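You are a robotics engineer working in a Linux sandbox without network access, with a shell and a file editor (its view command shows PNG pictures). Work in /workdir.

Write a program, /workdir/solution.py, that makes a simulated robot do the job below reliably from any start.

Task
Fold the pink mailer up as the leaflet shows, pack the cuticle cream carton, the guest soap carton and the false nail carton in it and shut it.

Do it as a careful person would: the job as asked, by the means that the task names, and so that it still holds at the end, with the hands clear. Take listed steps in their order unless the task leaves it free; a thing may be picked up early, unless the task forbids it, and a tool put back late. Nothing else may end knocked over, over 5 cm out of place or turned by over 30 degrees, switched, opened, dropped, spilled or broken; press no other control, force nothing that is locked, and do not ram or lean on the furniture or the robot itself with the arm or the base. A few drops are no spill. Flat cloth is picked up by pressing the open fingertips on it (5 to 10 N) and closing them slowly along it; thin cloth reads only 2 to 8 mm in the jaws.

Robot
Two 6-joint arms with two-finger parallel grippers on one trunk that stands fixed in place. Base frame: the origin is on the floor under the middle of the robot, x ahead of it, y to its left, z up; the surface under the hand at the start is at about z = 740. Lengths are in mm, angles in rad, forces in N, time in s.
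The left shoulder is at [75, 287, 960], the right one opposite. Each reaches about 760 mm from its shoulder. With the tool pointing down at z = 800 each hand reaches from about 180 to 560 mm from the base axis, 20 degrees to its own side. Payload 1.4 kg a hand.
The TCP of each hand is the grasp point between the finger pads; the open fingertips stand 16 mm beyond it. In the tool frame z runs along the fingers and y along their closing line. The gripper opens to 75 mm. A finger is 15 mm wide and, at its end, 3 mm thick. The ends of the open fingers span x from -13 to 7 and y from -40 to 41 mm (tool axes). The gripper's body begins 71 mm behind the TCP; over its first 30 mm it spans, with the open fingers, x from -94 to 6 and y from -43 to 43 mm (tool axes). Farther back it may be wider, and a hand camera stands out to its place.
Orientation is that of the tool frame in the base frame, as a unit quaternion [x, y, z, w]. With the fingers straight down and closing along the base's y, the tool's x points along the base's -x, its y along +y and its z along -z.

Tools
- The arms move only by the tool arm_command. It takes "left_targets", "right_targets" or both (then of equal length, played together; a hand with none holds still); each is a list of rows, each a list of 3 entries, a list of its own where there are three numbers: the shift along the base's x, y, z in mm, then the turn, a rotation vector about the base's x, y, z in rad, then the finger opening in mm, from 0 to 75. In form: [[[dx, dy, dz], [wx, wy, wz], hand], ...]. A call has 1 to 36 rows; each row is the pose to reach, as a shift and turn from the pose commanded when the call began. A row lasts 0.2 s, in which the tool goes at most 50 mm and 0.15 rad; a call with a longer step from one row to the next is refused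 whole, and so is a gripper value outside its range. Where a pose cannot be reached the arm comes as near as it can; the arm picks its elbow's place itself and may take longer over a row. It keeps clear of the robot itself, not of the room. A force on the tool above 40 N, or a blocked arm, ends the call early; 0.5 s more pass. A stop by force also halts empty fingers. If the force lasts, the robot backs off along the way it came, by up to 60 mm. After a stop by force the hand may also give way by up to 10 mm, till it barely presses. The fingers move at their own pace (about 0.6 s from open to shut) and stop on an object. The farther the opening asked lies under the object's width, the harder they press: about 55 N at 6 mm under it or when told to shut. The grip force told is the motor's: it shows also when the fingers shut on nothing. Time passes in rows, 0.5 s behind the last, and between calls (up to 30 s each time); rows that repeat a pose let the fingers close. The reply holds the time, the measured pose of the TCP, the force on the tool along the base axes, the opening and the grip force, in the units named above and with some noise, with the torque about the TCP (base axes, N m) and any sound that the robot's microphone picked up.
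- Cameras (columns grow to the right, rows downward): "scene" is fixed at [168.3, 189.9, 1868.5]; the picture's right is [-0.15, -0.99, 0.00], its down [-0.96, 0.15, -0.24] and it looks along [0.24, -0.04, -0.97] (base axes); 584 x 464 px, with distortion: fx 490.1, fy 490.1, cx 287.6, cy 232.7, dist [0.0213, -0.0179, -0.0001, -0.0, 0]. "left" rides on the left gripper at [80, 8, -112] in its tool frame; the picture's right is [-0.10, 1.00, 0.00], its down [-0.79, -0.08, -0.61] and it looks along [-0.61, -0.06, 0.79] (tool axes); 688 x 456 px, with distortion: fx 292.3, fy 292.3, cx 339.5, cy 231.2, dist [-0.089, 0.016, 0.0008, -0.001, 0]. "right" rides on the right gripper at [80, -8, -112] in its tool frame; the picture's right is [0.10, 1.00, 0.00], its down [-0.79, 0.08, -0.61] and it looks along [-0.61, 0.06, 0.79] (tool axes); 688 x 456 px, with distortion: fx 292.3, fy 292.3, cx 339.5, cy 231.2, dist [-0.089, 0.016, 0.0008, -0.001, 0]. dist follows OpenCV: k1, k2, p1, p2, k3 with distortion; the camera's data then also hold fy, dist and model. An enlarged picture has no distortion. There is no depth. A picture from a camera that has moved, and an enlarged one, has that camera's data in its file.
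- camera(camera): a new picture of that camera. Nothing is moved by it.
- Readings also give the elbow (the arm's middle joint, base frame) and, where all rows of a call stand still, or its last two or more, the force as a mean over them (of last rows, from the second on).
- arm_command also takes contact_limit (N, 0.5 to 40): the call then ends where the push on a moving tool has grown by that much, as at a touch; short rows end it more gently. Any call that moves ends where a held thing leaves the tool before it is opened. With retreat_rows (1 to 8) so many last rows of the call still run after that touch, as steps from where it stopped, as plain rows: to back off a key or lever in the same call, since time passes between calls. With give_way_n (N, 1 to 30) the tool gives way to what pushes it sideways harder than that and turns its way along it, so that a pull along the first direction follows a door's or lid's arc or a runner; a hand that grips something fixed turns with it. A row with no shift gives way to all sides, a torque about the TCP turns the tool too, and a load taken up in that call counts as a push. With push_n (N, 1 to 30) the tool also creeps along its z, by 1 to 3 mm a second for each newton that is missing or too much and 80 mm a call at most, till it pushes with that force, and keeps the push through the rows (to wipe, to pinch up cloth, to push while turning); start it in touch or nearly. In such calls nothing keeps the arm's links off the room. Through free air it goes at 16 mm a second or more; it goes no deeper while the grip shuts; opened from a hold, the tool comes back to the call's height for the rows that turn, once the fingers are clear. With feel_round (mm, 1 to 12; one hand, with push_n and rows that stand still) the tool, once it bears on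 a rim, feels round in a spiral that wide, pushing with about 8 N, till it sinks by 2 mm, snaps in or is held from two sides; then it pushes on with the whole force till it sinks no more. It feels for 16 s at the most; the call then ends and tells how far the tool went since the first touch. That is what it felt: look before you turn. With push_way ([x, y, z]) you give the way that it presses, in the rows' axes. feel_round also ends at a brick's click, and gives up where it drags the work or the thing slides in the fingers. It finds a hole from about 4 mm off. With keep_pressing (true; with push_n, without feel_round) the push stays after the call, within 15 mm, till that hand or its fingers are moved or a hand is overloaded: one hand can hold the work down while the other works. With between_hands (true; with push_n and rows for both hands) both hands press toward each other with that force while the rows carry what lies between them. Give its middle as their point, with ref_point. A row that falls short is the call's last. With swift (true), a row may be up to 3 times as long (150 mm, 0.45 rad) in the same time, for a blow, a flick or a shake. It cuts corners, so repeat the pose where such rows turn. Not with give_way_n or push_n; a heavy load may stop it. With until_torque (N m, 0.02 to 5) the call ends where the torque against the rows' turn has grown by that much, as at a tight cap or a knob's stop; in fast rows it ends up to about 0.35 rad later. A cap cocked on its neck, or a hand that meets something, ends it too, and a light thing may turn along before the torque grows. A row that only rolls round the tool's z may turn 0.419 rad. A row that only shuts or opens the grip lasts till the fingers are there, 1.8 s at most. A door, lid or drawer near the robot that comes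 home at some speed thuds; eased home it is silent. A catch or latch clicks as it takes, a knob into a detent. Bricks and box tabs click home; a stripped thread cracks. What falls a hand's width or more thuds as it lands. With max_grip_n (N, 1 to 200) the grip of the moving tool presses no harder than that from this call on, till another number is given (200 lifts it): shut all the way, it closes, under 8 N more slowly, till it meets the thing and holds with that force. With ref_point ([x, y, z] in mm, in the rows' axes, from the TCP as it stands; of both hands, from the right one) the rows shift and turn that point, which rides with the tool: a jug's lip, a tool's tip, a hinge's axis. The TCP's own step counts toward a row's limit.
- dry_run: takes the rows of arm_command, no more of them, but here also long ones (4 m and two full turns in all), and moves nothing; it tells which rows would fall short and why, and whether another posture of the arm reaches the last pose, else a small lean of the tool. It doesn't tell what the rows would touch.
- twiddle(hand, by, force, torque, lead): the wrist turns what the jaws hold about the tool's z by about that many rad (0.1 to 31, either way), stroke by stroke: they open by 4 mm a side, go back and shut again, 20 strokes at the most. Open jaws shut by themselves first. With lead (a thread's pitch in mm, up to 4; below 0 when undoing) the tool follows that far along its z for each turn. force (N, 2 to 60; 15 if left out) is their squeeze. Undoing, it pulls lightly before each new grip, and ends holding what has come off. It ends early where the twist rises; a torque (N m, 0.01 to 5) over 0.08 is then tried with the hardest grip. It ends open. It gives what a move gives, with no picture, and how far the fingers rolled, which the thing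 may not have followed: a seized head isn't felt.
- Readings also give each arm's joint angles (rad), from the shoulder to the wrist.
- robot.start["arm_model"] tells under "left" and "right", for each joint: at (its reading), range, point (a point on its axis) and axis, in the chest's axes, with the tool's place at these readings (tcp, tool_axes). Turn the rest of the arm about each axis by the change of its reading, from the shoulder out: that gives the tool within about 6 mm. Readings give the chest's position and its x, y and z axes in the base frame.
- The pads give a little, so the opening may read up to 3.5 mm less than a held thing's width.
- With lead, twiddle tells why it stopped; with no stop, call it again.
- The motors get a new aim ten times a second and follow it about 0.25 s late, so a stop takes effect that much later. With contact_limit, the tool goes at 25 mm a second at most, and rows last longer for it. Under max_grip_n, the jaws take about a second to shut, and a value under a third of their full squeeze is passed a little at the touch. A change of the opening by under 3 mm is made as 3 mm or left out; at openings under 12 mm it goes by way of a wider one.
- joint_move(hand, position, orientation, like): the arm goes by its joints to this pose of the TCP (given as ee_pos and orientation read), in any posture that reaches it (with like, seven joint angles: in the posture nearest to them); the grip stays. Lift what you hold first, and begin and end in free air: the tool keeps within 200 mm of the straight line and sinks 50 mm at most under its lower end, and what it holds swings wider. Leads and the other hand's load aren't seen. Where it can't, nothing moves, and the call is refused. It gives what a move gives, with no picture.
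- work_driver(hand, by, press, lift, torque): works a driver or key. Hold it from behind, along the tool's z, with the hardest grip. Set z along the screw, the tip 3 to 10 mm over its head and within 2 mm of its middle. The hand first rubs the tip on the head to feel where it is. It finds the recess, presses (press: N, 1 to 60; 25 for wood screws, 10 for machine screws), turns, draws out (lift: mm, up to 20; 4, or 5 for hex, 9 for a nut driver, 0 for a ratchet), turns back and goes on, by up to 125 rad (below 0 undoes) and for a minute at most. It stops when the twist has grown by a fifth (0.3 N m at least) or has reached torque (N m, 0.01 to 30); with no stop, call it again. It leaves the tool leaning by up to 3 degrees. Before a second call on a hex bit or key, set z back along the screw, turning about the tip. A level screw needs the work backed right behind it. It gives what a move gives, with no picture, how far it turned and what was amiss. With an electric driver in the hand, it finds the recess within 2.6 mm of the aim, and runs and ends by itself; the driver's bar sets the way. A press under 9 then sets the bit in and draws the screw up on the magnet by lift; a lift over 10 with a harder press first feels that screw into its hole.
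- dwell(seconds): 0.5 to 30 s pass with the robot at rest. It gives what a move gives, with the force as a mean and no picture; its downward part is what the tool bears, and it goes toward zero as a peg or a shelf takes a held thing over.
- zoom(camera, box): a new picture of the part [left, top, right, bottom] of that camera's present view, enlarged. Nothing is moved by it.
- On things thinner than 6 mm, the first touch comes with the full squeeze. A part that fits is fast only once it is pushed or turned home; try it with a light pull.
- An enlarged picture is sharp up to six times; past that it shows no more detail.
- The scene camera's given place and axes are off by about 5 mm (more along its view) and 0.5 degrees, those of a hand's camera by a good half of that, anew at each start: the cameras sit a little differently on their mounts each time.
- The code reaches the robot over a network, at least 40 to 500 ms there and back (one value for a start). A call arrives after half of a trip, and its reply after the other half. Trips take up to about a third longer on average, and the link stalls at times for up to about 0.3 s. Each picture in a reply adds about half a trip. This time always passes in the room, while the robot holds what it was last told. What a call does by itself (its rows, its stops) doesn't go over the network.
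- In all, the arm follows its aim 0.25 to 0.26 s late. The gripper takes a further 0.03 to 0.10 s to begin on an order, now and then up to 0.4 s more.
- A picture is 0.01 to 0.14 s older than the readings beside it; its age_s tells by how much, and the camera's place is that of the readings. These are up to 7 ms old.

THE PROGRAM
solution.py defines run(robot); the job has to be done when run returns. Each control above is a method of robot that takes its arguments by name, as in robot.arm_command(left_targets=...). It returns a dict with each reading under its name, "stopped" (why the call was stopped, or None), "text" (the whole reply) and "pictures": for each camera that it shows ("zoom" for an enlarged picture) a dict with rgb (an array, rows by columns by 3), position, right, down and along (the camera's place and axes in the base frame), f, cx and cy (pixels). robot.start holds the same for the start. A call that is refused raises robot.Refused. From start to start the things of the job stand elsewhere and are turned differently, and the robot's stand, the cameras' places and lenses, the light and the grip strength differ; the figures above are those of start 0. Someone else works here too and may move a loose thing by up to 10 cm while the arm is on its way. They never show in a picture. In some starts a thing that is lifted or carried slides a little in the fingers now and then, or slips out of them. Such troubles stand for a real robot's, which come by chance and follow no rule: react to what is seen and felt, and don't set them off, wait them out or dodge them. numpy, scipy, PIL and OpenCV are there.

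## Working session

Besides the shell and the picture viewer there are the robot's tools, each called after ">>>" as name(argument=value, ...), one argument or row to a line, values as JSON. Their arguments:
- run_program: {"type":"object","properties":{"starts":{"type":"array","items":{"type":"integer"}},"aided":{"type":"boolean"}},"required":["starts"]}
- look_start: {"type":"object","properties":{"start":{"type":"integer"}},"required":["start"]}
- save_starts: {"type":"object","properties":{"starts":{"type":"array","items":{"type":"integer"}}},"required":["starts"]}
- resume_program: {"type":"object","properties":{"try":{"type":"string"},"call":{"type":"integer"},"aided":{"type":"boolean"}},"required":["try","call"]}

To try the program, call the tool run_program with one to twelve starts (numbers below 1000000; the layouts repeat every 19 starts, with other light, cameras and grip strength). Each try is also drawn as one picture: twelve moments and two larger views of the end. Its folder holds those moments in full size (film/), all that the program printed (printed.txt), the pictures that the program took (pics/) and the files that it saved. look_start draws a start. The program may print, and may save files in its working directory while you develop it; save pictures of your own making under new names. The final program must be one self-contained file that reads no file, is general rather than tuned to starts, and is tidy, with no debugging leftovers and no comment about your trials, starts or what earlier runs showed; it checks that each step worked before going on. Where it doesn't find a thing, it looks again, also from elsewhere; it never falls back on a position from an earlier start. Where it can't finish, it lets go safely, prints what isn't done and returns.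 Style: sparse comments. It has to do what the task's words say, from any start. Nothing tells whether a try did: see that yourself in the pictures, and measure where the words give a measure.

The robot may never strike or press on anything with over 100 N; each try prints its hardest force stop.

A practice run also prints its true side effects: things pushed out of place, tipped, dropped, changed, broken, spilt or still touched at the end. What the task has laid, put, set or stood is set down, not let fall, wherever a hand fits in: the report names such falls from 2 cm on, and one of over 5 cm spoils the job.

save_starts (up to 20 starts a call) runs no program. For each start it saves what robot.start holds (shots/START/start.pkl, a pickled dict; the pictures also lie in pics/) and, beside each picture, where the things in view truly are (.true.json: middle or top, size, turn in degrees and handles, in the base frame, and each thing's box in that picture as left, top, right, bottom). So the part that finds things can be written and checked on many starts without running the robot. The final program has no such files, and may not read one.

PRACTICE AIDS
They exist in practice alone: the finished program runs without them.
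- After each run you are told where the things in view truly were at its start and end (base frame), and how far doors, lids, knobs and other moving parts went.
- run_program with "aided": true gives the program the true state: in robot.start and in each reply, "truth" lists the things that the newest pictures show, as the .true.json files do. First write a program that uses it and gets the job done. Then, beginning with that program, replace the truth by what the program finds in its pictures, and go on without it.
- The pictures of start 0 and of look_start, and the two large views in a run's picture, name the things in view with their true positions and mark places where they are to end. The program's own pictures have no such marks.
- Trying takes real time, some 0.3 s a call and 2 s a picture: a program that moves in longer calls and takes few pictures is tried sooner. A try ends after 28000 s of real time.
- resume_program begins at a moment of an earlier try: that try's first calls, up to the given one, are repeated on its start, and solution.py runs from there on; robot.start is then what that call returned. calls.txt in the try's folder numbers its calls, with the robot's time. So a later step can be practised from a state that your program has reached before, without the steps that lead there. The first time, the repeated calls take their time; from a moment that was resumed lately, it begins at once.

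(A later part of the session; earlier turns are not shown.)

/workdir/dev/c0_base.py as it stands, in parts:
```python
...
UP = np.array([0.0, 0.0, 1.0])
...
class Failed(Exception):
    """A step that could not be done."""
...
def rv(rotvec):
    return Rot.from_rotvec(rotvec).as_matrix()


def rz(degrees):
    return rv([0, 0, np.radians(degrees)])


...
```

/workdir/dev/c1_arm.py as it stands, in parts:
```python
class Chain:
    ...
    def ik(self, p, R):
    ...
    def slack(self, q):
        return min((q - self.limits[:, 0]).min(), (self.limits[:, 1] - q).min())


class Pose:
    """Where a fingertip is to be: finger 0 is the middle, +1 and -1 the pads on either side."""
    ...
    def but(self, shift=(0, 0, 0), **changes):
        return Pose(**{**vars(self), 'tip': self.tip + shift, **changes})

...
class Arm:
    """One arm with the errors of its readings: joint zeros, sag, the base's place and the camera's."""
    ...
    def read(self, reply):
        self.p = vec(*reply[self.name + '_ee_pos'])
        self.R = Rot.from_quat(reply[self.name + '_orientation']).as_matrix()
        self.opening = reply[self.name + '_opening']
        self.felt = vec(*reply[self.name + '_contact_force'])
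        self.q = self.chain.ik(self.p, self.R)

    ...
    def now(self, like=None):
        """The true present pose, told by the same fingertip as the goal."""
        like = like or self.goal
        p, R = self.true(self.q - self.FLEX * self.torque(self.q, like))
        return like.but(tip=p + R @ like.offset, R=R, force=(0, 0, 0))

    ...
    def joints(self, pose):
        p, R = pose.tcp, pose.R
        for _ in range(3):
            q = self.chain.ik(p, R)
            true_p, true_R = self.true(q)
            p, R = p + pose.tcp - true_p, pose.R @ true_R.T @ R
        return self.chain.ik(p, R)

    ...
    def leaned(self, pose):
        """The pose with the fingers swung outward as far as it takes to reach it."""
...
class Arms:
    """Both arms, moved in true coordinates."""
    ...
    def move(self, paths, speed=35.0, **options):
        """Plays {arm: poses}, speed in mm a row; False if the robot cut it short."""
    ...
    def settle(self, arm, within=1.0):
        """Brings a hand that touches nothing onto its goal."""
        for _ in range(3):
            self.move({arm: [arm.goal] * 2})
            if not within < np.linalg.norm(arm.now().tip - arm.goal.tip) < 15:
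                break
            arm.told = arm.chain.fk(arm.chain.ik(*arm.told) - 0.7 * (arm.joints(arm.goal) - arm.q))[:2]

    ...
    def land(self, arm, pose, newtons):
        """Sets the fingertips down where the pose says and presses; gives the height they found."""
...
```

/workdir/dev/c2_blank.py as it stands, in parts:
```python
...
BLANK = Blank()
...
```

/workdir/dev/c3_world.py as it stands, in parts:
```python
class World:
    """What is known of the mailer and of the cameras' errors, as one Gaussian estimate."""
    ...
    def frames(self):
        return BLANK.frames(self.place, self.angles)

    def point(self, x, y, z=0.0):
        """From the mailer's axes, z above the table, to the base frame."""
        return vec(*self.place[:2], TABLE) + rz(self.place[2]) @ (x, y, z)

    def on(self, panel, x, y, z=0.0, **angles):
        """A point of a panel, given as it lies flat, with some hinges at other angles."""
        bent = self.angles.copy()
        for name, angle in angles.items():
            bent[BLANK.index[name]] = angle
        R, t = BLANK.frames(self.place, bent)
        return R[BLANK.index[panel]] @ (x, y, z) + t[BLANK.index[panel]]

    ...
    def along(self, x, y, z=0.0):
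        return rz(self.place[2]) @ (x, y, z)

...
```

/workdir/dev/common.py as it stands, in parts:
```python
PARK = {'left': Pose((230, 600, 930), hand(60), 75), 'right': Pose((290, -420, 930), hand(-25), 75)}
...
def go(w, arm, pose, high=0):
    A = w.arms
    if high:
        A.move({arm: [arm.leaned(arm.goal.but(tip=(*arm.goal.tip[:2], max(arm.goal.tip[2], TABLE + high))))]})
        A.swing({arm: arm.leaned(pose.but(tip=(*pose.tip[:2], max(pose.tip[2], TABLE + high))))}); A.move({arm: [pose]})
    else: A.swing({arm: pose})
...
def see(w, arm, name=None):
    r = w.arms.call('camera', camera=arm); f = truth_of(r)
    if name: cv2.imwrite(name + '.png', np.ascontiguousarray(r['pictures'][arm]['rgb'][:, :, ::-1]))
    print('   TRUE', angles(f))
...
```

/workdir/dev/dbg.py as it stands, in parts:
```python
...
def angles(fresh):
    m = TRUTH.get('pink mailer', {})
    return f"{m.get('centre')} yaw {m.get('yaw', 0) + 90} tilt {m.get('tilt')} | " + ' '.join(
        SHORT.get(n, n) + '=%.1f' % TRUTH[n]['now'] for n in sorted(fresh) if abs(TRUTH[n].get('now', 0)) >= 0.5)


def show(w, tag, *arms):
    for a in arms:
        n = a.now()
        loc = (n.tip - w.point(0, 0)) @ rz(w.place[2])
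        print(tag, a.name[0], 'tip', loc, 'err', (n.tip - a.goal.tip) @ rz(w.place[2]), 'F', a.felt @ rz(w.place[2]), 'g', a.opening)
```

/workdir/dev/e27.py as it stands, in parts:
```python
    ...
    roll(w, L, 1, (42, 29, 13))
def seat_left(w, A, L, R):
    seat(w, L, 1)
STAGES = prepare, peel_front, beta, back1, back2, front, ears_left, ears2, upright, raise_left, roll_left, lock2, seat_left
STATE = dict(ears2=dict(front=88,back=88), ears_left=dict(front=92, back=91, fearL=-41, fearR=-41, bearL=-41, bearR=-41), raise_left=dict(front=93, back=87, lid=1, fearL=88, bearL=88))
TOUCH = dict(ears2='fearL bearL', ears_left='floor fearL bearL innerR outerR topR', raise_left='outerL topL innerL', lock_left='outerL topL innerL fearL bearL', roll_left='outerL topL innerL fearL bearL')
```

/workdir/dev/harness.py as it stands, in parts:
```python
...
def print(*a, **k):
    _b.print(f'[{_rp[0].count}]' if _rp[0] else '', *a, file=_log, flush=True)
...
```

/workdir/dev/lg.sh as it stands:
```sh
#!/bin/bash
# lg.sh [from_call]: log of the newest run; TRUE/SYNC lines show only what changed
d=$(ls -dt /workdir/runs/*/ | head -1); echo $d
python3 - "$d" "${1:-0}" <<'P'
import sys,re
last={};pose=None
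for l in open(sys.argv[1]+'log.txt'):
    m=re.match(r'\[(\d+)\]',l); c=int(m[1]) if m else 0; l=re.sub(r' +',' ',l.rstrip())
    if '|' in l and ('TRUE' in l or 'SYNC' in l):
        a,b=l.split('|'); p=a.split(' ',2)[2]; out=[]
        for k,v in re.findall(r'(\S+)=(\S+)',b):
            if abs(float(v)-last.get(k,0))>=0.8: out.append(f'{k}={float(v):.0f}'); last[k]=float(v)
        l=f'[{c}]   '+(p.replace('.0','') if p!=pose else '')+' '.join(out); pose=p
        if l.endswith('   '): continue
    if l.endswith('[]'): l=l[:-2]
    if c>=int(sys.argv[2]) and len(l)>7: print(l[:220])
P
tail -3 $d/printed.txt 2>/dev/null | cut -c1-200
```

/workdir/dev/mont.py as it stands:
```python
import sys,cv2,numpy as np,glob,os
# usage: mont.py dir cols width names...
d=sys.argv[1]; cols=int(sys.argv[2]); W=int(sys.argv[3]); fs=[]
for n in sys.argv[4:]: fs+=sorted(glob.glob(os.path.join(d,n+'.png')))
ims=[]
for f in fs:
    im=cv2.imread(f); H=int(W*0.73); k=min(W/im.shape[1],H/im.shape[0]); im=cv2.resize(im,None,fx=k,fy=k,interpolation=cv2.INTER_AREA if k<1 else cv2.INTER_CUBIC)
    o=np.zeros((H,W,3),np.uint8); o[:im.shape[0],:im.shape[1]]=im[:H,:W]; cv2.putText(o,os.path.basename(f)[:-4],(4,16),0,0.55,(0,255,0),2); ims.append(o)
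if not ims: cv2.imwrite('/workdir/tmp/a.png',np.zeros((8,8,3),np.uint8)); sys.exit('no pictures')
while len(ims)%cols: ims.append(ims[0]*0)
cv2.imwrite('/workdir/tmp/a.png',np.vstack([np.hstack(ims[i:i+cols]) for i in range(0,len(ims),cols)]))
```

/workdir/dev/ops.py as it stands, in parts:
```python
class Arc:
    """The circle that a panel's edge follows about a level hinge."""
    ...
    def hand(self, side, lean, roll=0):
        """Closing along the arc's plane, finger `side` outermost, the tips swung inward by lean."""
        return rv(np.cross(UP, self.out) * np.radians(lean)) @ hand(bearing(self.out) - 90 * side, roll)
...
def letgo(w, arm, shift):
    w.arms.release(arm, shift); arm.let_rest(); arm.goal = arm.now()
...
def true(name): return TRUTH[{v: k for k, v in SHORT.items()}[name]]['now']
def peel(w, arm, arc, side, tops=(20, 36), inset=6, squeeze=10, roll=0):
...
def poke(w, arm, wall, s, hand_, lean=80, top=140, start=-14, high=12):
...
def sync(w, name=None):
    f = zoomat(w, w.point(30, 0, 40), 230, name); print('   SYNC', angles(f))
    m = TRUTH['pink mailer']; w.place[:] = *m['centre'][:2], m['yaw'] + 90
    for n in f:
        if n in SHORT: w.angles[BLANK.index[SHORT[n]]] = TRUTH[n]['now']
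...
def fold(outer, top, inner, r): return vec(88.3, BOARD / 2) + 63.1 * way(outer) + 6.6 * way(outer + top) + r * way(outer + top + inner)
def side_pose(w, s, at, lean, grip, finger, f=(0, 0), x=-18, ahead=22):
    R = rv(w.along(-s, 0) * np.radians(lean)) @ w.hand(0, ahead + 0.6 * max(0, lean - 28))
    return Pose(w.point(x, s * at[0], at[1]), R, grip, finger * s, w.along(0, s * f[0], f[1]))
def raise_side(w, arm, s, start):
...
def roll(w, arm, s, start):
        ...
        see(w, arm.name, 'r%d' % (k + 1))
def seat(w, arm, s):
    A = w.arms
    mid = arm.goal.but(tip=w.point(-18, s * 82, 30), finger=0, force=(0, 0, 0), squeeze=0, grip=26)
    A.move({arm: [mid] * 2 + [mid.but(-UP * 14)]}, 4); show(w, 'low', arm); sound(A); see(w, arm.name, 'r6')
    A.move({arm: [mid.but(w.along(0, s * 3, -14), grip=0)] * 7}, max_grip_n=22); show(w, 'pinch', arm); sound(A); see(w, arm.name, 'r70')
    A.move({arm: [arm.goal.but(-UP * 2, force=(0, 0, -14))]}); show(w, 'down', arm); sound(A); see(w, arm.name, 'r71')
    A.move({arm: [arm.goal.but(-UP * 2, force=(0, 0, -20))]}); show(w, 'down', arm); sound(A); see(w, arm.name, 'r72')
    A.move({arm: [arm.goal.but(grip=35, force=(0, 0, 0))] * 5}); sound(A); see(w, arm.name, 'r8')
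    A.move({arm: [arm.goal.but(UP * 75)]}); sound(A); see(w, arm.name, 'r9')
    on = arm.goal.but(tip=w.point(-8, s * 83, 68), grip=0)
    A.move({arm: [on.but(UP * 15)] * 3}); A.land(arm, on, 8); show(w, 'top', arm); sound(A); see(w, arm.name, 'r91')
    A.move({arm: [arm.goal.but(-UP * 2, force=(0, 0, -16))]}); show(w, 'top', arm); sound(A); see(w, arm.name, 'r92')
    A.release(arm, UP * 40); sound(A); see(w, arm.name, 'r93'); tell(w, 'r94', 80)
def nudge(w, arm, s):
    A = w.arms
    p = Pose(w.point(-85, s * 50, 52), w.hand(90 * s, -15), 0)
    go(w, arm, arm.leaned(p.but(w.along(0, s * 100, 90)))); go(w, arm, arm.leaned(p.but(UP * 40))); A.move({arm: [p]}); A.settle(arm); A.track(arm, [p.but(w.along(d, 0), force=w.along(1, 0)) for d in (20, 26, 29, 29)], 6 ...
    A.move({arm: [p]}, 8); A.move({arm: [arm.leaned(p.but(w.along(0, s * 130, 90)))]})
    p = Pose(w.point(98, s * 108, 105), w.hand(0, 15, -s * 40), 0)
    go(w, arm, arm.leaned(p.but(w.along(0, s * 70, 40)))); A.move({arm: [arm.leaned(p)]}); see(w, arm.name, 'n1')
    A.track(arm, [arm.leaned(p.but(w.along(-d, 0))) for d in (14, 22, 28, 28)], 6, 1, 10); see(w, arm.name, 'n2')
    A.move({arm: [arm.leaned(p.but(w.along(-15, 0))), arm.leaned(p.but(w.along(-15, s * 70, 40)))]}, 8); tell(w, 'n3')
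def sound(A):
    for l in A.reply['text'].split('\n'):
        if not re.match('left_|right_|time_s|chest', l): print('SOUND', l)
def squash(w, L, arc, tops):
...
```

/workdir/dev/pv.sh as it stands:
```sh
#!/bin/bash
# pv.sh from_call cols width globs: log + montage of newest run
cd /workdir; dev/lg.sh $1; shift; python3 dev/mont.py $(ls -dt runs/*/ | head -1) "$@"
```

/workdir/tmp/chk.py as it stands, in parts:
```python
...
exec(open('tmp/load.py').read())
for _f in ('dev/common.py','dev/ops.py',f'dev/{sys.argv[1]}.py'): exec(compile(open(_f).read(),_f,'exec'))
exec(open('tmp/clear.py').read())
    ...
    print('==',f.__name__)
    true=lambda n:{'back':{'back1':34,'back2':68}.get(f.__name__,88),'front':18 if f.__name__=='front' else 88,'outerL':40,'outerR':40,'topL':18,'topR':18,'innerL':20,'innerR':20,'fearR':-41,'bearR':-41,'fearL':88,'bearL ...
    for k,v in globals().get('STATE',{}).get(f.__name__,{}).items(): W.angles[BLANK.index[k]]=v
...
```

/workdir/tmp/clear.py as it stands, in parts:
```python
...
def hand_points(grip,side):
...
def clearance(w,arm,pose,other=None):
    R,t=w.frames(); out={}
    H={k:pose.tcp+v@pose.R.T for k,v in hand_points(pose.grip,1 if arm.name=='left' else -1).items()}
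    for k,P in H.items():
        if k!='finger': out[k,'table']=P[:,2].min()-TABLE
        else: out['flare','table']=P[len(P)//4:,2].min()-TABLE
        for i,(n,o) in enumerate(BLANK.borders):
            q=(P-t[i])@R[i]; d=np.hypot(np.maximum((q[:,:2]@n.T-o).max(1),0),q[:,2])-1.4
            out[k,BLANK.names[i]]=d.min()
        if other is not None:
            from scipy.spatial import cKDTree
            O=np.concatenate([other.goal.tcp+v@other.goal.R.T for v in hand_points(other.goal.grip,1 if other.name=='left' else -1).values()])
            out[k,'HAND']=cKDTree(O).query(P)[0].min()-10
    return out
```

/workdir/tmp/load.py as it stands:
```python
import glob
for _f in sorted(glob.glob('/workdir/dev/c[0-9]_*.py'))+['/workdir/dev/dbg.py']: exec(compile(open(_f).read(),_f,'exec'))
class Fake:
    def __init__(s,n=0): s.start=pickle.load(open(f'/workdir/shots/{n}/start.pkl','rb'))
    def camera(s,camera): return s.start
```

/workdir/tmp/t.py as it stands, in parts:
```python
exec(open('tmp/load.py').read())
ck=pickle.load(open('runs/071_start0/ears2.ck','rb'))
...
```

```bash
cd /workdir && python3 - <<'P'
s=open('dev/ops.py').read()
a=s.index('def seat('); b=s.index('def nudge(')
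s=s[:a]+'''def seat(w, arm, s, x=-18):
    A = w.arms
    mid = arm.goal.but(tip=w.point(x, s * 82, 30), finger=0, force=(0, 0, 0), squeeze=0, grip=26)
    A.move({arm: [mid] * 2 + [mid.but(-UP * 14)]}, 4); show(w, 'low', arm); sound(A)
    A.move({arm: [mid.but(w.along(0, s * 3, -14), grip=0)] * 7}, max_grip_n=22); show(w, 'pinch', arm); sound(A); see(w, arm.name, 'r70')
    A.move({arm: [arm.goal.but(-UP * 2, force=(0, 0, -14))]}); show(w, 'down', arm); sound(A); see(w, arm.name, 'r71')
    A.move({arm: [arm.goal.but(grip=30, force=(0, 0, 0))] * 4}); sound(A)
def grab(w, arm, s=1, x=-28, z=32, ahead=14):
    A = w.arms
    p = Pose(w.point(x, s * 85, z), w.hand(0, ahead), 30)
    A.move({arm: [p]}, 10); A.settle(arm)
    A.move({arm: [p.but(grip=0)] * 6}, max_grip_n=35); show(w, 'grabbed', arm); see(w, arm.name)
def carry(w, arm, site):
    A = w.arms
    at = arm.now().but(grip=0); old = w.point(0, 0); Rz = rz(site[2] - w.place[2]); w.place[:] = site
    to = at.but(tip=w.point(0, 0) + Rz @ (at.tip - old), R=Rz @ at.R)
    A.move({arm: [at.but(UP * 12), to.but(UP * 12)]}, 12); A.settle(arm); see(w, arm.name, 'carried')
    A.move({arm: [to.but(UP * 2), to.but(force=-UP * 20)]}, 3); show(w, 'set', arm)
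'''+s[b:]
s=s.replace("if not re.match('left_|right_|time_s|chest', l): print('SOUND', l)","if 'heard' in l: print('SOUND', l)")
s=s.replace("x=-18, ahead=22):\n    R = rv(w.along(-s, 0) * np.radians(lean)) @ w.hand(0, ahead + 0.6 * max(0, lean - 28))","x=None, ahead=22):\n    x = -18 if s > 0 else -12\n    R = rv(w.along(-s, 0) * np.radians(lean)) @ w.hand(0, ahead + 0.6 * max(0, lean - 28) if s > 0 else 28)")
open('dev/ops.py','w').write(s)
s=open('dev/e27.py').read()
a=s.index('def seat_left')
s=s[:a]+'''def seat_left(w, A, L, R):
    seat(w, L, 1); grab(w, L)
    letgo(w, R, UP * 90); go(w, R, R.leaned(Pose(w.point(-20, -280, 170), w.hand(45, 20), 0)))
SITE_R = (365, 235, 15)
def move_right(w, A, L, R):
    carry(w, L, SITE_R); sync(w, 'm')
def ears_right(w, A, L, R):
    lean = lambda k: lambda e: rz(k * np.interp(e, (60, 150), (0, 30))) @ rv(w.along(1, 0) * np.radians(56)) @ w.hand(0, 23)
    poke(w, R, 'back', -1, lean(-1), 88, 164, -62, 20); sync(w)
    poke(w, R, 'front', -1, lean(1), 88, 164, -60, 20); sync(w)
    if min(true('fearR'), true('bearR')) < 75: raise Failed('ears')
def peel_right(w, A, L, R):
    A.move({R: [R.leaned(R.goal.but(w.along(0, -40, 60)))]})
    peel(w, R, Arc(w, (-12, -153), (0, -1), 65.4, 200), -1, (22, 31), 4, 7, 28); sync(w, 'z')
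def raise_right(w, A, L, R):
    raise_side(w, R, -1, 9); sync(w)
    if true('topR') < 15: raise Failed('stroke 1')
def roll_right(w, A, L, R):
    roll(w, R, -1, (42, 29, 13))
def seat_right(w, A, L, R):
    seat(w, R, -1, -12); A.move({R: [R.leaned(R.goal.but(UP * 80))]}); sync(w, 'y')
STAGES = prepare, peel_front, beta, back1, back2, front, ears_left, ears2, upright, raise_left, roll_left, lock2, seat_left, move_right, ears_right, peel_right, raise_right, roll_right, seat_right
DONE_L = dict(front=90, back=90, fearL=90, bearL=90, outerL=90, topL=90, innerL=90)
STATE = dict(seat_left=DONE_L, move_right=DONE_L, ears_right=dict(DONE_L, fearR=-41, bearR=-41), peel_right=dict(DONE_L, fearR=88, bearR=88))
TOUCH = dict(ears_right='fearR bearR', peel_right='outerR topR innerR', seat_left='outerL topL innerL fearL bearL', raise_right='outerR topR innerR fearR bearR')
'''
open('dev/e28.py','w').write(s)
P
cat > tmp/site.py <<'E'
# site.py eN first last : reach margin over sites
import sys
exec(open('tmp/load.py').read())
for _f in ('dev/common.py','dev/ops.py',f'dev/{sys.argv[1]}.py'): exec(compile(open(_f).read(),_f,'exec'))
REC=[]
def _move(self, paths, speed=35, **o):
    for arm, path in paths.items():
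        for p in path[::max(1,len(path)//6)]+path[-1:]:
            if speed<30 and not getattr(p,'free',0): REC.append((CUR,arm,p))
        arm.goal=path[-1]; arm.q=arm.joints(arm.goal); arm.felt=UP*10
    return True
def _leaned(self,p):
    p=p.but(); 
    return p
Arms.land=lambda s,a,p,n:(_move(s,{a:[p.but(force=-UP*n)]},5),0)[1]; Arms.move=_move; Arms.track=lambda s,a,p,*x,**k:_move(s,{a:p},5); Arms.settle=lambda *a,**k:None; Arm.leaned=_leaned
Arms.release=lambda s,a,d:None; Arms.swing=lambda s,g:[setattr(a,'goal',p) for a,p in g.items()]
A=Arms(Fake(0)); W=World(A); A.left.goal=PARK['left']; A.right.goal=PARK['right']; W.memo={}
sound=sync=show=see=tell=lambda *a,**k:None; true=lambda n:88
names=[f.__name__ for f in STAGES]
CUR='grab'; exec(sys.argv[4])
for f in STAGES[names.index(sys.argv[2]):names.index(sys.argv[3])+1]:
    CUR=f.__name__; f(W,A,A.left,A.right)
print(len(REC))
def margin(site):
    Rz=rz(site[2]); out={}
    for n,a,p in REC:
        q=a.chain.ik(Rz@p.tcp+(site[0],site[1],0),Rz@p.R); lim=a.chain.limits.copy(); lim[2,1]-=0.22
        m=np.minimum(q-lim[:,0],lim[:,1]-q); 
        if m.min()<out.get(n,(9,))[0]: out[n]=(m.min(),m.argmin()+1)
    return out
for yaw in eval(sys.argv[5]):
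    print('yaw',yaw)
    for y in eval(sys.argv[7]):
        print(y,' '.join('%d:%5.2f%s%d'%(x,m[1][0],m[0][:2]+m[0][-5],m[1][1]) for x in eval(sys.argv[6]) for m in [min(margin((x,y,yaw)).items(),key=lambda k:k[1][0])]))
E
python3 tmp/site.py e28 ears_right seat_right "grab(W,A.left)" "(-10,5,20,35)" "(330,350,370,390)" "(180,205,230,255)"
```

```text
land 0
land 0
119
yaw -10
180 330:-0.00ear3 350: 0.03ear3 370: 0.06ear3 390: 0.11ear3
205 330: 0.09ear3 350: 0.12ear3 370: 0.15ear3 390: 0.15per4
230 330: 0.06per4 350: 0.03per4 370:-0.02per4 390:-0.30per3
255 330:-0.30per3 350:-0.30per3 370:-0.30per3 390:-0.30per3
yaw 5
180 330: 0.03ear3 350: 0.08ear3 370: 0.14ear3 390: 0.21ear3
205 330: 0.10ear3 350: 0.15ear3 370: 0.21ear3 390: 0.27ear3
230 330: 0.18ear3 350: 0.23ear3 370: 0.28ear3 390: 0.22per3Traceback (most recent call last):
  File "/workdir/tmp/site.py", line 34, in <module>
    print(y,' '.join('%d:%5.2f%s%d'%(x,m[1][0],m[0][:2]+m[0][-5],m[1][1]) for x in eval(sys.argv[6]) for m in [min(margin((x,y,yaw)).items(),key=lambda k:k[1][0])]))
            ~~~~~~~~^^^^^^^^^^^^^^^^^^^^^^^^^^^^^^^^^^^^^^^^^^^^^^^^^^^^^^^^^^^^^^^^^^^^^^^^^^^^^^^^^^^^^^^^^^^^^^^^^^^^^^^^^^^^^^^^^^^^^^^^^^^^^^^^^^^^^^^^^^^^^^^^
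  File "/workdir/tmp/site.py", line 34, in <genexpr>
    print(y,' '.join('%d:%5.2f%s%d'%(x,m[1][0],m[0][:2]+m[0][-5],m[1][1]) for x in eval(sys.argv[6]) for m in [min(margin((x,y,yaw)).items(),key=lambda k:k[1][0])]))
                                                        ~~~~^^^^
IndexError: string index out of range
```

```bash
cd /workdir && sed -i "s/m\[0\]\[:2\]+m\[0\]\[-5\]/m[0][:4]/" tmp/site.py && python3 tmp/site.py e28 ears_right seat_right "grab(W,A.left)" "(5,20,35)" "(330,350,370,390)" "(180,205,230,255)"; python3 tmp/chk.py e28 '(365,235,15)' seat_left
```

```text
land 0
land 0
119
yaw 5
180 330: 0.03ears3 350: 0.08ears3 370: 0.14ears3 390: 0.21ears3
205 330: 0.10ears3 350: 0.15ears3 370: 0.21ears3 390: 0.27ears3
230 330: 0.18ears3 350: 0.23ears3 370: 0.28ears3 390: 0.22peel3
255 330: 0.22grab3 350: 0.10peel3 370:-0.09peel3 390:-0.30peel3
yaw 20
180 330: 0.16grab3 350: 0.24grab3 370: 0.32grab3 390: 0.40grab3
205 330: 0.14grab3 350: 0.22grab3 370: 0.30grab3 390: 0.30ears3
230 330: 0.13grab3 350: 0.21grab3 370: 0.29grab3 390: 0.12ears3
255 330: 0.14grab3 350: 0.21grab3 370: 0.19ears3 390:-0.30ears3
yaw 35
180 330:-0.12ears3 350:-0.30ears3 370:-0.30ears3 390:-0.30ears3
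205 330:-0.30ears3 350:-0.30ears3 370:-0.30ears3 390:-0.30ears3
230 330:-0.30ears3 350:-0.30ears3 370:-0.30ears3 390:-0.30ears3
255 330:-0.30ears3 350:-0.30ears3 370:-0.30ears3 390:-0.30ears3
== seat_left
  near: l/finger/wingL -1 at [-19  93  36]; l/rail/wingL -1 at [-23  85  23]; l/rail/lid -1 at [-23  85  23]; l/motor/wingL 4 at [-18  82  16]; l/finger/lid -1 at [-23  85  23]
== move_right
  near: l/finger/lid 4 at [-28  85  34]; l/finger/fearL -1 at [-28  85  38]; l/finger/wingL 4 at [-28  85  38]; l/finger/outerL -1 at [-28  85  32]; l/finger/topL -1 at [-28  85  38]; l/finger/innerL -1 at [-28  85  44]
== ears_rightTraceback (most recent call last):
  File "/workdir/tmp/chk.py", line 30, in <module>
    f(W,A,A.left,A.right)
    ~^^^^^^^^^^^^^^^^^^^^
  File "dev/e28.py", line 55, in ears_right
    if min(true('fearR'), true('bearR')) < 75: raise Failed('ears')
                                               ^^^^^^^^^^^^^^^^^^^^
Failed: ears
```

```bash
cd /workdir && sed -i "s/'fearR':-41,'bearR':-41/'fearR':88,'bearR':88/" tmp/chk.py && sed -i "s/x=-28, z=32, ahead=14/x=-27, z=34, ahead=18/; s/    A.move({arm: \[p\]}, 10); A.settle(arm)\n    A.move({arm: \[p.but(grip=0)/XX/" dev/ops.py && sed -i "s/SITE_R = (365, 235, 15)/SITE_R = (355, 235, 15)/" dev/e28.py && python3 tmp/chk.py e28 '(355,235,15)' move_right; dev/mk.sh e28 074 seat_left
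```

```text
== move_right
  near: 
== ears_right
  near: r/finger/wingR -1 at [-32 -56  23]; r/rail/wingR -1 at [-25 -64  24]; r/finger/lid 3 at [-32 -56  23]; r/finger/front 3 at [-38 -52  23]
== peel_right
land 0
  near: 
== raise_right
land 0
  near: r/motor/HAND -9 at [-12 -44  94]; r/cam/HAND -0 at [-12 -74 116]
== roll_right
  near: r/finger/fearR 1 at [-12 -65  88]; r/motor/HAND 2 at [-12 -56  53]
== seat_right
  near: r/finger/front 5 at [-12 -85  14]; r/finger/fearR -1 at [-12 -85  14]; r/finger/bearR 4 at [-12 -85  14]; r/motor/HAND -9 at [-12 -85  83]
074_start0 402
```

```bash
cd /workdir && cat > tmp/scan2.py <<'E'
import sys
exec(open('tmp/load.py').read()); exec(open('tmp/clear.py').read())
for _f in ('dev/common.py','dev/ops.py'): exec(open(_f).read())
A=Arms(Fake(0)); w=World(A); w.place[:]=(355,235,15); arm=A.right; s=-1; wall=sys.argv[1]
for k in 'front back fearL bearL outerL topL innerL'.split(): w.angles[BLANK.index[k]]=89
A.left.goal=Pose(w.point(-27,85,34),w.hand(0,18),9)
ear=wall[0]+'earR'; x=(51.5+20)*(1 if wall=='back' else -1)
def test(e,R):
    w.angles[BLANK.index[ear]]=e
    r=np.interp(e,(0,40,120,160),(37,33,33,36)); p=Pose(w.on(ear,x,s*(85+r),-6.5),R,0)
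    q=arm.joints(p); sl=arm.chain.slack(q)
    if sl<0.1: return None
    c=clearance(w,arm,p,A.left); H=p.tcp+hand_points(0,-1)['finger']@R.T; Rr,t=w.frames(); i=BLANK.index[ear]
    q=(H-t[i])@Rr[i]; n,o=BLANK.borders[i]; ins=(q[:,:2]@n.T-o).max(1)<0
    pen=(q[ins,2].max()+1.4) if ins.any() else -9
    return sl,min(v for k,v in c.items() if k!=('finger',ear) and k!=('finger',wall) and k!=('finger','floor') and k[0]!='flare' and k!=('finger','outerR')),pen
res=[]
for f in range(-80,41,20):
  for ah in range(-40,50,10):
    for l in range(-10,70,10):
        R=w.hand(f,ah,l); o=[test(e,R) for e in eval(sys.argv[2])]
        if None in o: continue
        o=np.array(o); res.append((o[:,2].max(),o[:,1].min(),o[:,0].min(),f,ah,l))
for r in sorted([r for r in res if r[1]>8])[:12]: print('pen %.1f clear %.0f slack %.2f  hand%s'%(*r[:3],r[3:]))
E
python3 tmp/scan2.py front "(120,163)"; echo; python3 tmp/scan2.py front "(-40,20,80)"; echo;  python3 tmp/scan2.py front "(-40,20,90,163)"
```

```text
pen 2.7 clear 16 slack 0.88  hand(-20, 0, 60)
pen 8.1 clear 9 slack 1.03  hand(-20, 10, 50)
pen 8.5 clear 20 slack 0.86  hand(-20, 10, 60)
pen 8.9 clear 16 slack 0.52  hand(-40, -20, 40)
pen 9.2 clear 17 slack 0.26  hand(-60, -30, 20)
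pen 12.9 clear 16 slack 0.59  hand(-40, -10, 40)
pen 13.8 clear 20 slack 0.53  hand(-40, -10, 50)
pen 14.6 clear 18 slack 0.28  hand(-60, -20, 20)
pen 14.7 clear 22 slack 1.04  hand(-20, 20, 50)
pen 14.8 clear 12 slack 0.85  hand(-20, 20, 20)
pen 15.4 clear 9 slack 0.16  hand(-60, -30, 30)
pen 15.4 clear 16 slack 1.08  hand(-20, 20, 30)

pen 1.3 clear 14 slack 0.49  hand(-60, 20, 60)
pen 1.4 clear 19 slack 0.14  hand(-80, 10, 60)
pen 2.8 clear 12 slack 0.61  hand(-60, 30, 50)
pen 3.3 clear 19 slack 0.45  hand(-60, 10, 60)
pen 3.4 clear 28 slack 0.52  hand(-60, 20, 50)
pen 3.7 clear 14 slack 0.23  hand(-80, 20, 60)
pen 3.8 clear 12 slack 0.63  hand(-40, 30, 50)
pen 4.4 clear 28 slack 0.76  hand(-40, 30, 40)
pen 4.6 clear 18 slack 0.80  hand(-20, 40, 30)
pen 5.0 clear 19 slack 0.37  hand(-60, 0, 60)
pen 5.4 clear 28 slack 0.96  hand(-20, 40, 20)
pen 5.6 clear 22 slack 0.35  hand(-60, 0, 50)

pen 14.8 clear 11 slack 0.85  hand(-20, 20, 20)
pen 15.4 clear 15 slack 0.97  hand(-20, 20, 30)
pen 16.3 clear 18 slack 0.47  hand(-40, 0, 60)
pen 16.3 clear 14 slack 0.56  hand(-20, 20, 60)
pen 16.4 clear 18 slack 0.83  hand(-20, 20, 40)
pen 17.0 clear 24 slack 0.74  hand(-20, 20, 50)
pen 18.5 clear 23 slack 0.56  hand(0, 30, 0)
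pen 18.7 clear 22 slack 0.63  hand(-40, 0, 50)
pen 19.1 clear 26 slack 0.72  hand(-40, 10, 40)
pen 19.4 clear 20 slack 0.83  hand(0, 30, 10)
pen 19.4 clear 19 slack 0.92  hand(0, 30, 30)
pen 19.6 clear 19 slack 1.01  hand(0, 30, 20)
```

```bash
cd /workdir && python3 - <<'P'
s=open('dev/e28.py').read()
s=s.replace("poke(w, R, 'front', -1, lean(1), 88, 164, -60, 20)","poke(w, R, 'front', -1, lambda e: w.hand(*(np.interp(e, (50, 150), v) for v in ((-35, -20), (24, 2), (48, 58)))), 88, 164, -60, 20)")
open('dev/e28.py','w').write(s)
P
python3 tmp/chk.py e28 '(362,263,-17)' seat_left; dev/mk.sh e28 074 seat_left
```

```text
== seat_left
  near: l/finger/front -1 at [-18  82  16]; l/rail/wingL -1 at [-22  85  24]; l/finger/wingL 0 at [-22  85  24]; l/rail/lid 5 at [-22  85  24]
== move_right
  near: l/finger/lid -1 at [-6 94 46]; l/finger/wingL -1 at [ 26 107  46]; l/finger/outerL -1 at [-16  89  46]; l/finger/topL -1 at [-27  85  36]; l/rail/lid -1 at [ 5 98 46]; l/rail/flap -1 at [ 36 112  40]; l/rail/wingL -1 at [ 36 112  40]; l/finger/innerL -1 at [-16  89  46]; l/finger/fearL -1 at [-27  85  46]
== ears_right
  near: r/finger/wingR 3 at [ 38 -52  23]; r/finger/front -1 at [-38 -52  23]
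== peel_right
land 0
  near: 
== raise_right
land 0
  near: 
== roll_right
  near: r/finger/fearR 1 at [-12 -65  88]
== seat_right
  near: r/finger/front 5 at [-12 -85  14]; r/finger/fearR -1 at [-12 -85  14]; r/finger/bearR 4 at [-12 -85  14]
074_start0 402
```

>>> resume_program(
  try="074_start0",
  call=402,
  aided=true,
)

```text
start 0: the program crashed; ended at 678 s after 53 calls; force stops 0; side effects: gift left side is still touched; gift left inner is still touched; picture: runs/077_start0/film.png
truly, at the start (base frame, mm): pink mailer middle [381.0, 204.0, 741.0], turned -89.0 degrees; cuticle cream carton middle [433.0, -132.0, 753.0], turned 134.0 degrees; pink mailer top [385.0, 204.0, 743.0], turned -89.0 degrees; guest soap carton middle [389.0, -173.0, 752.0], turned 134.0 degrees; false nail carton middle [344.0, -216.0, 752.0], turned 134.0 degrees; gift tray middle [389.0, -173.0, 746.0], turned 134.0 degrees; pink mailer right front ear middle [301.0, 95.0, 741.0], turned to -0.0 degrees (shut 90.0, open 0.0); pink mailer right inner wall middle [384.0, 15.0, 741.0], turned to -0.0 degrees (shut 90.0, open 0.0); pink mailer front wall middle [299.0, 202.0, 741.0], turned to 0.0 degrees (shut 90.0, open 0.0); pink mailer right outer wall middle [383.0, 84.0, 741.0], turned to -0.0 degrees (shut 90.0, open 0.0); pink mailer right wall top middle [383.0, 49.0, 741.0], turned to -0.0 degrees (shut 90.0, open 0.0); pink mailer right back ear middle [464.0, 97.0, 741.0], turned to 0.0 degrees (shut 90.0, open 0.0); pink mailer left front ear middle [298.0, 310.0, 741.0], turned to -0.0 degrees (shut 90.0, open 0.0); pink mailer back wall middle [464.0, 205.0, 741.0], turned to -0.0 degrees (shut 90.0, open 0.0); pink mailer left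 outer wall middle [379.0, 324.0, 741.0], turned to -0.0 degrees (shut 90.0, open 0.0); pink mailer left wall top middle [379.0, 358.0, 741.0], turned to -0.0 degrees (shut 90.0, open 0.0)
truly, at the end (base frame, mm): pink mailer middle [355.0, 236.0, 742.0], turned -75.0 degrees; cuticle cream carton middle [433.0, -132.0, 753.0], turned 134.0 degrees; pink mailer top [359.0, 237.0, 743.0], turned -75.0 degrees; guest soap carton middle [389.0, -173.0, 752.0], turned 134.0 degrees; false nail carton middle [344.0, -216.0, 752.0], turned 134.0 degrees; pink mailer left front ear middle [302.0, 309.0, 774.0], turned to 89.5 degrees (shut 90.0, open 0.0); pink mailer left wall top middle [333.0, 318.0, 805.0], turned to 73.9 degrees (shut 90.0, open 0.0); pink mailer left inner wall middle [334.0, 315.0, 776.0], turned to 106.3 degrees (shut 90.0, open 0.0); pink mailer left outer wall middle [332.0, 321.0, 773.0], turned to 89.9 degrees (shut 90.0, open 0.0); pink mailer right inner wall middle [403.0, 53.0, 742.0], turned to 0.2 degrees (shut 90.0, open 0.0); pink mailer right wall top middle [394.0, 86.0, 742.0], turned to -0.2 degrees (shut 90.0, open 0.0); pink mailer right outer wall middle [386.0, 119.0, 742.0], turned to 0.1 degrees (shut 90.0, open 0.0); pink mailer right front ear middle [314.0, 119.0, 770.0], turned to -40.7 degrees (shut 90.0, open 0.0); pink mailer front wall middle [302.0, 221.0, 772.0], turned to 83.2 degrees (shut 90.0, open 0.0); pink mailer right back ear middle [405.0, 161.0, 772.0], turned to 89.6 degrees (shut 90.0, open 0.0); pink mailer left lid wing middle [380.0, 346.0, 854.0], turned to 0.9 degrees (shut 90.0, open 0.0)
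truly, parts that move: pink mailer right front ear turns from 90 (shut) to 0 (open) degrees: -0 at the start, -40.7 to -0 on the way, -40.7 at the end; pink mailer right inner wall turns from 90 (shut) to 0 (open) degrees: -0 at the start, -0 to 0.2 on the way, 0.2 at the end; pink mailer front wall turns from 90 (shut) to 0 (open) degrees: 0 at the start, 0 to 91.2 on the way, 83.2 at the end; pink mailer right outer wall turns from 90 (shut) to 0 (open) degrees: -0 at the start, -0 to 0.2 on the way, 0.1 at the end; pink mailer right wall top turns from 90 (shut) to 0 (open) degrees: -0 at the start, -0.2 to -0 on the way, -0.2 at the end; pink mailer right back ear turns from 90 (shut) to 0 (open) degrees: 0 at the start, -42.5 to 172 on the way, 89.6 at the end; pink mailer left front ear turns from 90 (shut) to 0 (open) degrees: -0 at the start, -0 to 89.8 on the way, 89.5 at the end; pink mailer back wall turns from 90 (shut) to 0 (open) degrees: -0 at the start, -0 to 91 on the way, 89.8 at the end
Traceback (most recent call last):
  File "solution.py", line 1038, in run
    f(w, w.arms, w.arms.left, w.arms.right)
    ~^^^^^^^^^^^^^^^^^^^^^^^^^^^^^^^^^^^^^^
  File "solution.py", line 992, in ears_right
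    if min(true('fearR'), true('bearR')) < 75: raise Failed('ears')
                                               ^^^^^^^^^^^^^^^^^^^^
<run_path>.Failed: ears
```

```bash
cd /workdir && dev/pv.sh 402 4 345 carried m 'bearR[01]' 'fearR[01]' r71 y
```

```text
/workdir/runs/077_start0/
[402] == seat_left
[403] low l tip [-19.7 78.1 16.1] err [-1.7 -3.9 0.1] F [-0.5 0.5 2.9] g 25.8
[404] pinch l tip [-19.8 84. 16.3] err [-1.8 -1. 0.3] F [1.6 1.2 7.1] g 8.7
[405]   [362, 262, 741] yaw -17 tilt 0 back=91 front=91 fearL=90 innerL=111 wingL=1 outerL=90 topL=70 bearR=-42 fearR=-40
[406] down l tip [-20. 83.9 14.9] err [-2. -1.1 0.9] F [-3.2 0.4 26.9] g 8.7
[407]   innerL=109 topL=71
[413] grabbed l tip [-28. 85.1 33.9] err [-1. 0.1 -0.1] F [-0.7 0.1 1.3] g 8.7
[414]   front=85 innerL=108 topL=72
[416] == move_right
[421]   [353, 235, 752] yaw 15 tilt 1 
[422] set l tip [-31.3 86. 32.4] err [-3.2 1. -1.6] F [-1.6 0.1 26. ] g 8.7
[424]   [355, 235, 742] yaw 15 tilt 0 
[424] == ears_right
[426] arrived r tip [ 99.8 -107.1 21. ] err [-4.1 0.9 0.9] F [-5.4 -1.9 2.2] g 0.0
[429] settled r tip [ 102.8 -108.2 18.8] err [-1. -0.2 -1.4] F [2.3 1.3 1. ] g 0.0
[430]   bearL=90 wingR=1
[442] bearR r tip [ 38.2 -55.8 22.5] err [ 2.5 -4.1 -0.5] F [ 1.8 0.6 -3.2] g 0.0
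[443]   back=90 innerL=107 topL=73 bearR=159
[445]   [355, 236, 742] yaw 15 tilt 0 bearR=90
[447] CUT ["right hand out of reach, approached as far as the arm can: row 7 (row 7: the arm would meet the robot's body; short by 18.0 mm and 0.052 rad)"]
[448] CUT ["right hand out of reach, approached as far as the arm can: row 1 (row 1: the arm would meet the robot's body; short by 13.0 mm and 0.035 rad)"]
[448] arrived r tip [ -73.2 -149. 42. ] err [0. 0. 0.] F [ 2.5 0.5 -2.2] g 0.0
[449] settled r tip [ -73.2 -148.9 42. ] err [-0. 0.1 0. ] F [ 1.7 1.1 -1.4] g 0.0
[451] CUT ["right hand out of reach, approached as far as the arm can: row 1 (row 1: the arm would meet the robot's body; short by 8.0 mm and 0.017 rad)"]
[451] fearR r tip [ -73.7 -148.1 42.1] err [0. 0. 0.] F [ 1.3 0.1 -1.3] g 0.0
[454]   front=83
    if min(true('fearR'), true('bearR')) < 75: raise Failed('ears')
                                               ^^^^^^^^^^^^^^^^^^^^
<run_path>.Failed: ears
```

```bash
cd /workdir
python3 - <<'P'
s=open('/workdir/tmp/clear.py').read()
s=s.replace("        for i,(n,o) in enumerate(BLANK.borders):","        out[k,'BODY']=np.maximum(P[:,0]-168,np.maximum(P[:,2]-865,abs(P[:,1])-260)).min()\n        for i,(n,o) in enumerate(BLANK.borders):")
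open('/workdir/tmp/clear.py','w').write(s)
P
python3 tmp/scan2.py front "(-75,-40,20)" | head -8; python3 tmp/chk.py e28 '(355,235,15)' ears_right | head -2
```

```text
pen 12.8 clear 8 slack 0.96  hand(40, 40, 0)
pen 13.4 clear 15 slack 1.15  hand(40, 30, 0)
pen 14.4 clear 21 slack 0.86  hand(40, 20, 0)
pen 19.5 clear 11 slack 0.45  hand(40, 10, -10)
pen 20.8 clear 9 slack 0.84  hand(40, 20, 10)
pen 21.4 clear 28 slack 0.96  hand(40, 40, 10)
pen 21.6 clear 8 slack 0.93  hand(20, 20, 10)
pen 21.7 clear 11 slack 1.08  hand(20, 30, 20)
== ears_right
  near: r/finger/wingR 3 at [ 38 -52  23]; r/cam/BODY -54 at [-103 -108   20]; r/finger/front -1 at [-38 -52  23]
```

```bash
cd /workdir && python3 - <<'P'
s=open('tmp/scan2.py').read()
s=s.replace("w.place[:]=(355,235,15)","w.place[:]=eval(sys.argv[3])")
s=s.replace("    w.angles[BLANK.index[ear]]=e\n","    w.angles[BLANK.index[ear]]=max(e,-41)\n")
s=s.replace("    q=arm.joints(p);","    if e<-41: p=Pose(w.point(np.sign(x)*104,s*108,20),R,0)\n    q=arm.joints(p);")
s=s.replace("range(-80,41,20)","range(-90,41,15)").replace("[:12]","[:6]")
open('tmp/scan2.py','w').write(s)
P
(for site in "(355,235,15)" "(385,215,25)"; do for e in "(-75,-40,20)" "(20,90)" "(120,163)"; do echo $site $e; python3 tmp/scan2.py front $e $site; done; done) 2>&1
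```

```text
(355,235,15) (-75,-40,20)
pen 15.5 clear 17 slack 0.85  hand(30, 40, 20)
pen 18.7 clear 9 slack 0.23  hand(-60, -20, 30)
pen 19.9 clear 17 slack 0.89  hand(30, 20, 10)
pen 20.1 clear 13 slack 0.18  hand(-60, -30, 30)
pen 22.2 clear 26 slack 1.04  hand(30, 30, 20)
pen 22.3 clear 17 slack 0.87  hand(30, 40, 30)
(355,235,15) (20,90)
pen -1.4 clear 13 slack 0.81  hand(-15, 30, 50)
pen -1.4 clear 19 slack 0.88  hand(0, 40, 30)
pen -0.7 clear 19 slack 0.70  hand(-30, 0, 60)
pen -0.6 clear 20 slack 0.63  hand(-30, 10, 60)
pen -0.5 clear 15 slack 0.54  hand(-30, 20, 60)
pen -0.5 clear 15 slack 0.74  hand(-15, 20, 60)
(355,235,15) (120,163)
pen 0.9 clear 10 slack 0.83  hand(-15, 0, 60)
pen 5.2 clear 9 slack 0.46  hand(-45, -30, 30)
pen 6.1 clear 13 slack 0.92  hand(-15, 10, 60)
pen 6.9 clear 14 slack 0.70  hand(-30, -10, 50)
pen 8.5 clear 22 slack 0.79  hand(-30, 0, 50)
pen 8.9 clear 18 slack 0.73  hand(-30, 0, 60)
(385,215,25) (-75,-40,20)
pen 2.8 clear 30 slack 0.91  hand(30, 40, -10)
pen 5.9 clear 21 slack 0.92  hand(15, 40, 0)
pen 5.9 clear 19 slack 0.28  hand(-75, -10, 40)
pen 6.0 clear 30 slack 1.06  hand(30, 30, -10)
pen 6.4 clear 9 slack 0.35  hand(-75, 10, 30)
pen 6.8 clear 12 slack 0.65  hand(-30, 30, 50)
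(385,215,25) (20,90)
pen -1.4 clear 13 slack 0.95  hand(-15, 30, 50)
pen -1.4 clear 19 slack 1.04  hand(0, 40, 30)
pen -0.7 clear 19 slack 0.77  hand(-30, 0, 60)
pen -0.6 clear 20 slack 0.86  hand(-30, 10, 60)
pen -0.5 clear 15 slack 0.81  hand(-30, 20, 60)
pen -0.5 clear 15 slack 0.70  hand(-15, 20, 60)
(385,215,25) (120,163)
pen 0.9 clear 10 slack 0.64  hand(-15, 0, 60)
pen 5.2 clear 9 slack 0.41  hand(-45, -30, 30)
pen 6.1 clear 13 slack 0.70  hand(-15, 10, 60)
pen 6.9 clear 14 slack 0.84  hand(-30, -10, 50)
pen 7.2 clear 9 slack 0.16  hand(-90, -40, 0)
pen 8.2 clear 20 slack 0.15  hand(-90, -30, 0)
```

```bash
cd /workdir && python3 - <<'P'
s=open('dev/ops.py').read()
a=s.index('def seat('); b=s.index('def carry(')
s=s[:a]+'''def seat(w, arm, s, x=-18):
    A = w.arms
    mid = arm.goal.but(tip=w.point(x, s * 82, 30), finger=0, force=(0, 0, 0), squeeze=0, grip=26)
    A.move({arm: [mid] * 2 + [mid.but(-UP * 14)]}, 4); show(w, 'low', arm); sound(A)
    A.move({arm: [mid.but(w.along(0, s * 3, -14), grip=0)] * 7}, max_grip_n=22); show(w, 'pinch', arm); sound(A); see(w, arm.name, 'r70')
    A.move({arm: [arm.goal.but(-UP * 2, force=(0, 0, -14))]}); show(w, 'down', arm); sound(A); see(w, arm.name, 'r71')
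    A.move({arm: [arm.goal.but(grip=30, force=(0, 0, 0))] * 4}); sound(A)
    on = arm.goal.but(tip=w.point(x + 10, s * 84, 68), grip=0)
    A.move({arm: [arm.goal.but(UP * 68), on.but(UP * 14), on.but(UP * 14)]}); A.land(arm, on, 12); show(w, 'top', arm); sound(A); see(w, arm.name, 'r91')
    A.move({arm: [arm.goal.but(-UP * 2, force=(0, 0, -16))]}); show(w, 'top', arm); sound(A); see(w, arm.name, 'r92')
    A.move({arm: [on.but(UP * 12)]})
def grab(w, arm, s=1, x=-27, z=34, ahead=18):
    A = w.arms
    p = Pose(w.point(x, s * 85, z), w.hand(0, ahead), 34)
    A.move({arm: [p.but(UP * 48)] * 3}); A.settle(arm); A.move({arm: [p]}, 10); A.settle(arm)
    A.move({arm: [p.but(grip=0)] * 6}, max_grip_n=25); show(w, 'grabbed', arm); see(w, arm.name)
'''+s[b:]
s=s.replace("    A.move({arm: [at.but(UP * 12), to.but(UP * 12)]}, 12)","    A.move({arm: [at, at.but(UP * 12), to.but(UP * 12)]}, 12)")
open('dev/ops.py','w').write(s)
s=open('dev/e28.py').read()
a=s.index('def move_right'); b=s.index('def peel_right')
s=s[:a]+'''def move_right(w, A, L, R):
    carry(w, L, (398, 225, 28)); sync(w, 'm')
def ear_rf(w, A, L, R):
    poke(w, R, 'front', -1, lambda e: w.hand(*(np.interp(e, (40, 150), v) for v in ((-30, -17), (22, 0), (48, 60)))), 86, 164, -60, 20); sync(w)
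    if true('fearR') < 75: raise Failed('ears')
def ear_rb(w, A, L, R):
    A.move({R: [R.leaned(R.goal.but(w.along(0, -60, 60)))]})
    carry(w, L, SITE_R); sync(w)
    poke(w, R, 'back', -1, lambda e: rz(-np.interp(e, (60, 150), (0, 30))) @ rv(w.along(1, 0) * np.radians(56)) @ w.hand(0, 23), 88, 164, -62, 20); sync(w)
    if true('bearR') < 75: raise Failed('ears')
'''+s[b:]
s=s.replace("move_right, ears_right,","move_right, ear_rf, ear_rb,").replace("ears_right=dict(DONE_L, fearR=-41, bearR=-41)","ear_rf=dict(DONE_L, fearR=-41, bearR=-41), ear_rb=dict(fearR=88)").replace("ears_right='fearR bearR'","ear_rf='fearR', ear_rb='bearR'")
open('dev/e28.py','w').write(s)
P
python3 tmp/chk.py e28 '(362,263,-17)' seat_left | sed -n 5,9p | cut -c1-400; dev/mk.sh e28 074 seat_left
```

```text
== ear_rf
  near: r/finger/front -1 at [-38 -52  23]
== ear_rb
  near: l/finger/lid -1 at [-4 55 36]; l/finger/wingL -1 at [-11  65  48]; l/rail/lid -1 at [-4 55 36]; l/rail/flap -1 at [-11  65  48]; l/rail/wingL -1 at [-4 55 36]; l/finger/topL -1 at [-18  74  48]; l/finger/innerL -1 at [-18  74  48]; l/finger/fearL -0 at [-25  84  36]; l/finger/outerL -1 at [-25  84  36]; r/finger/fearR -1 at [ 27 -61  24]; r/finger/wingR 3 at [ 38 -52  23]; r/rail/fearR 5 a
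== peel_right
074_start0 402
```

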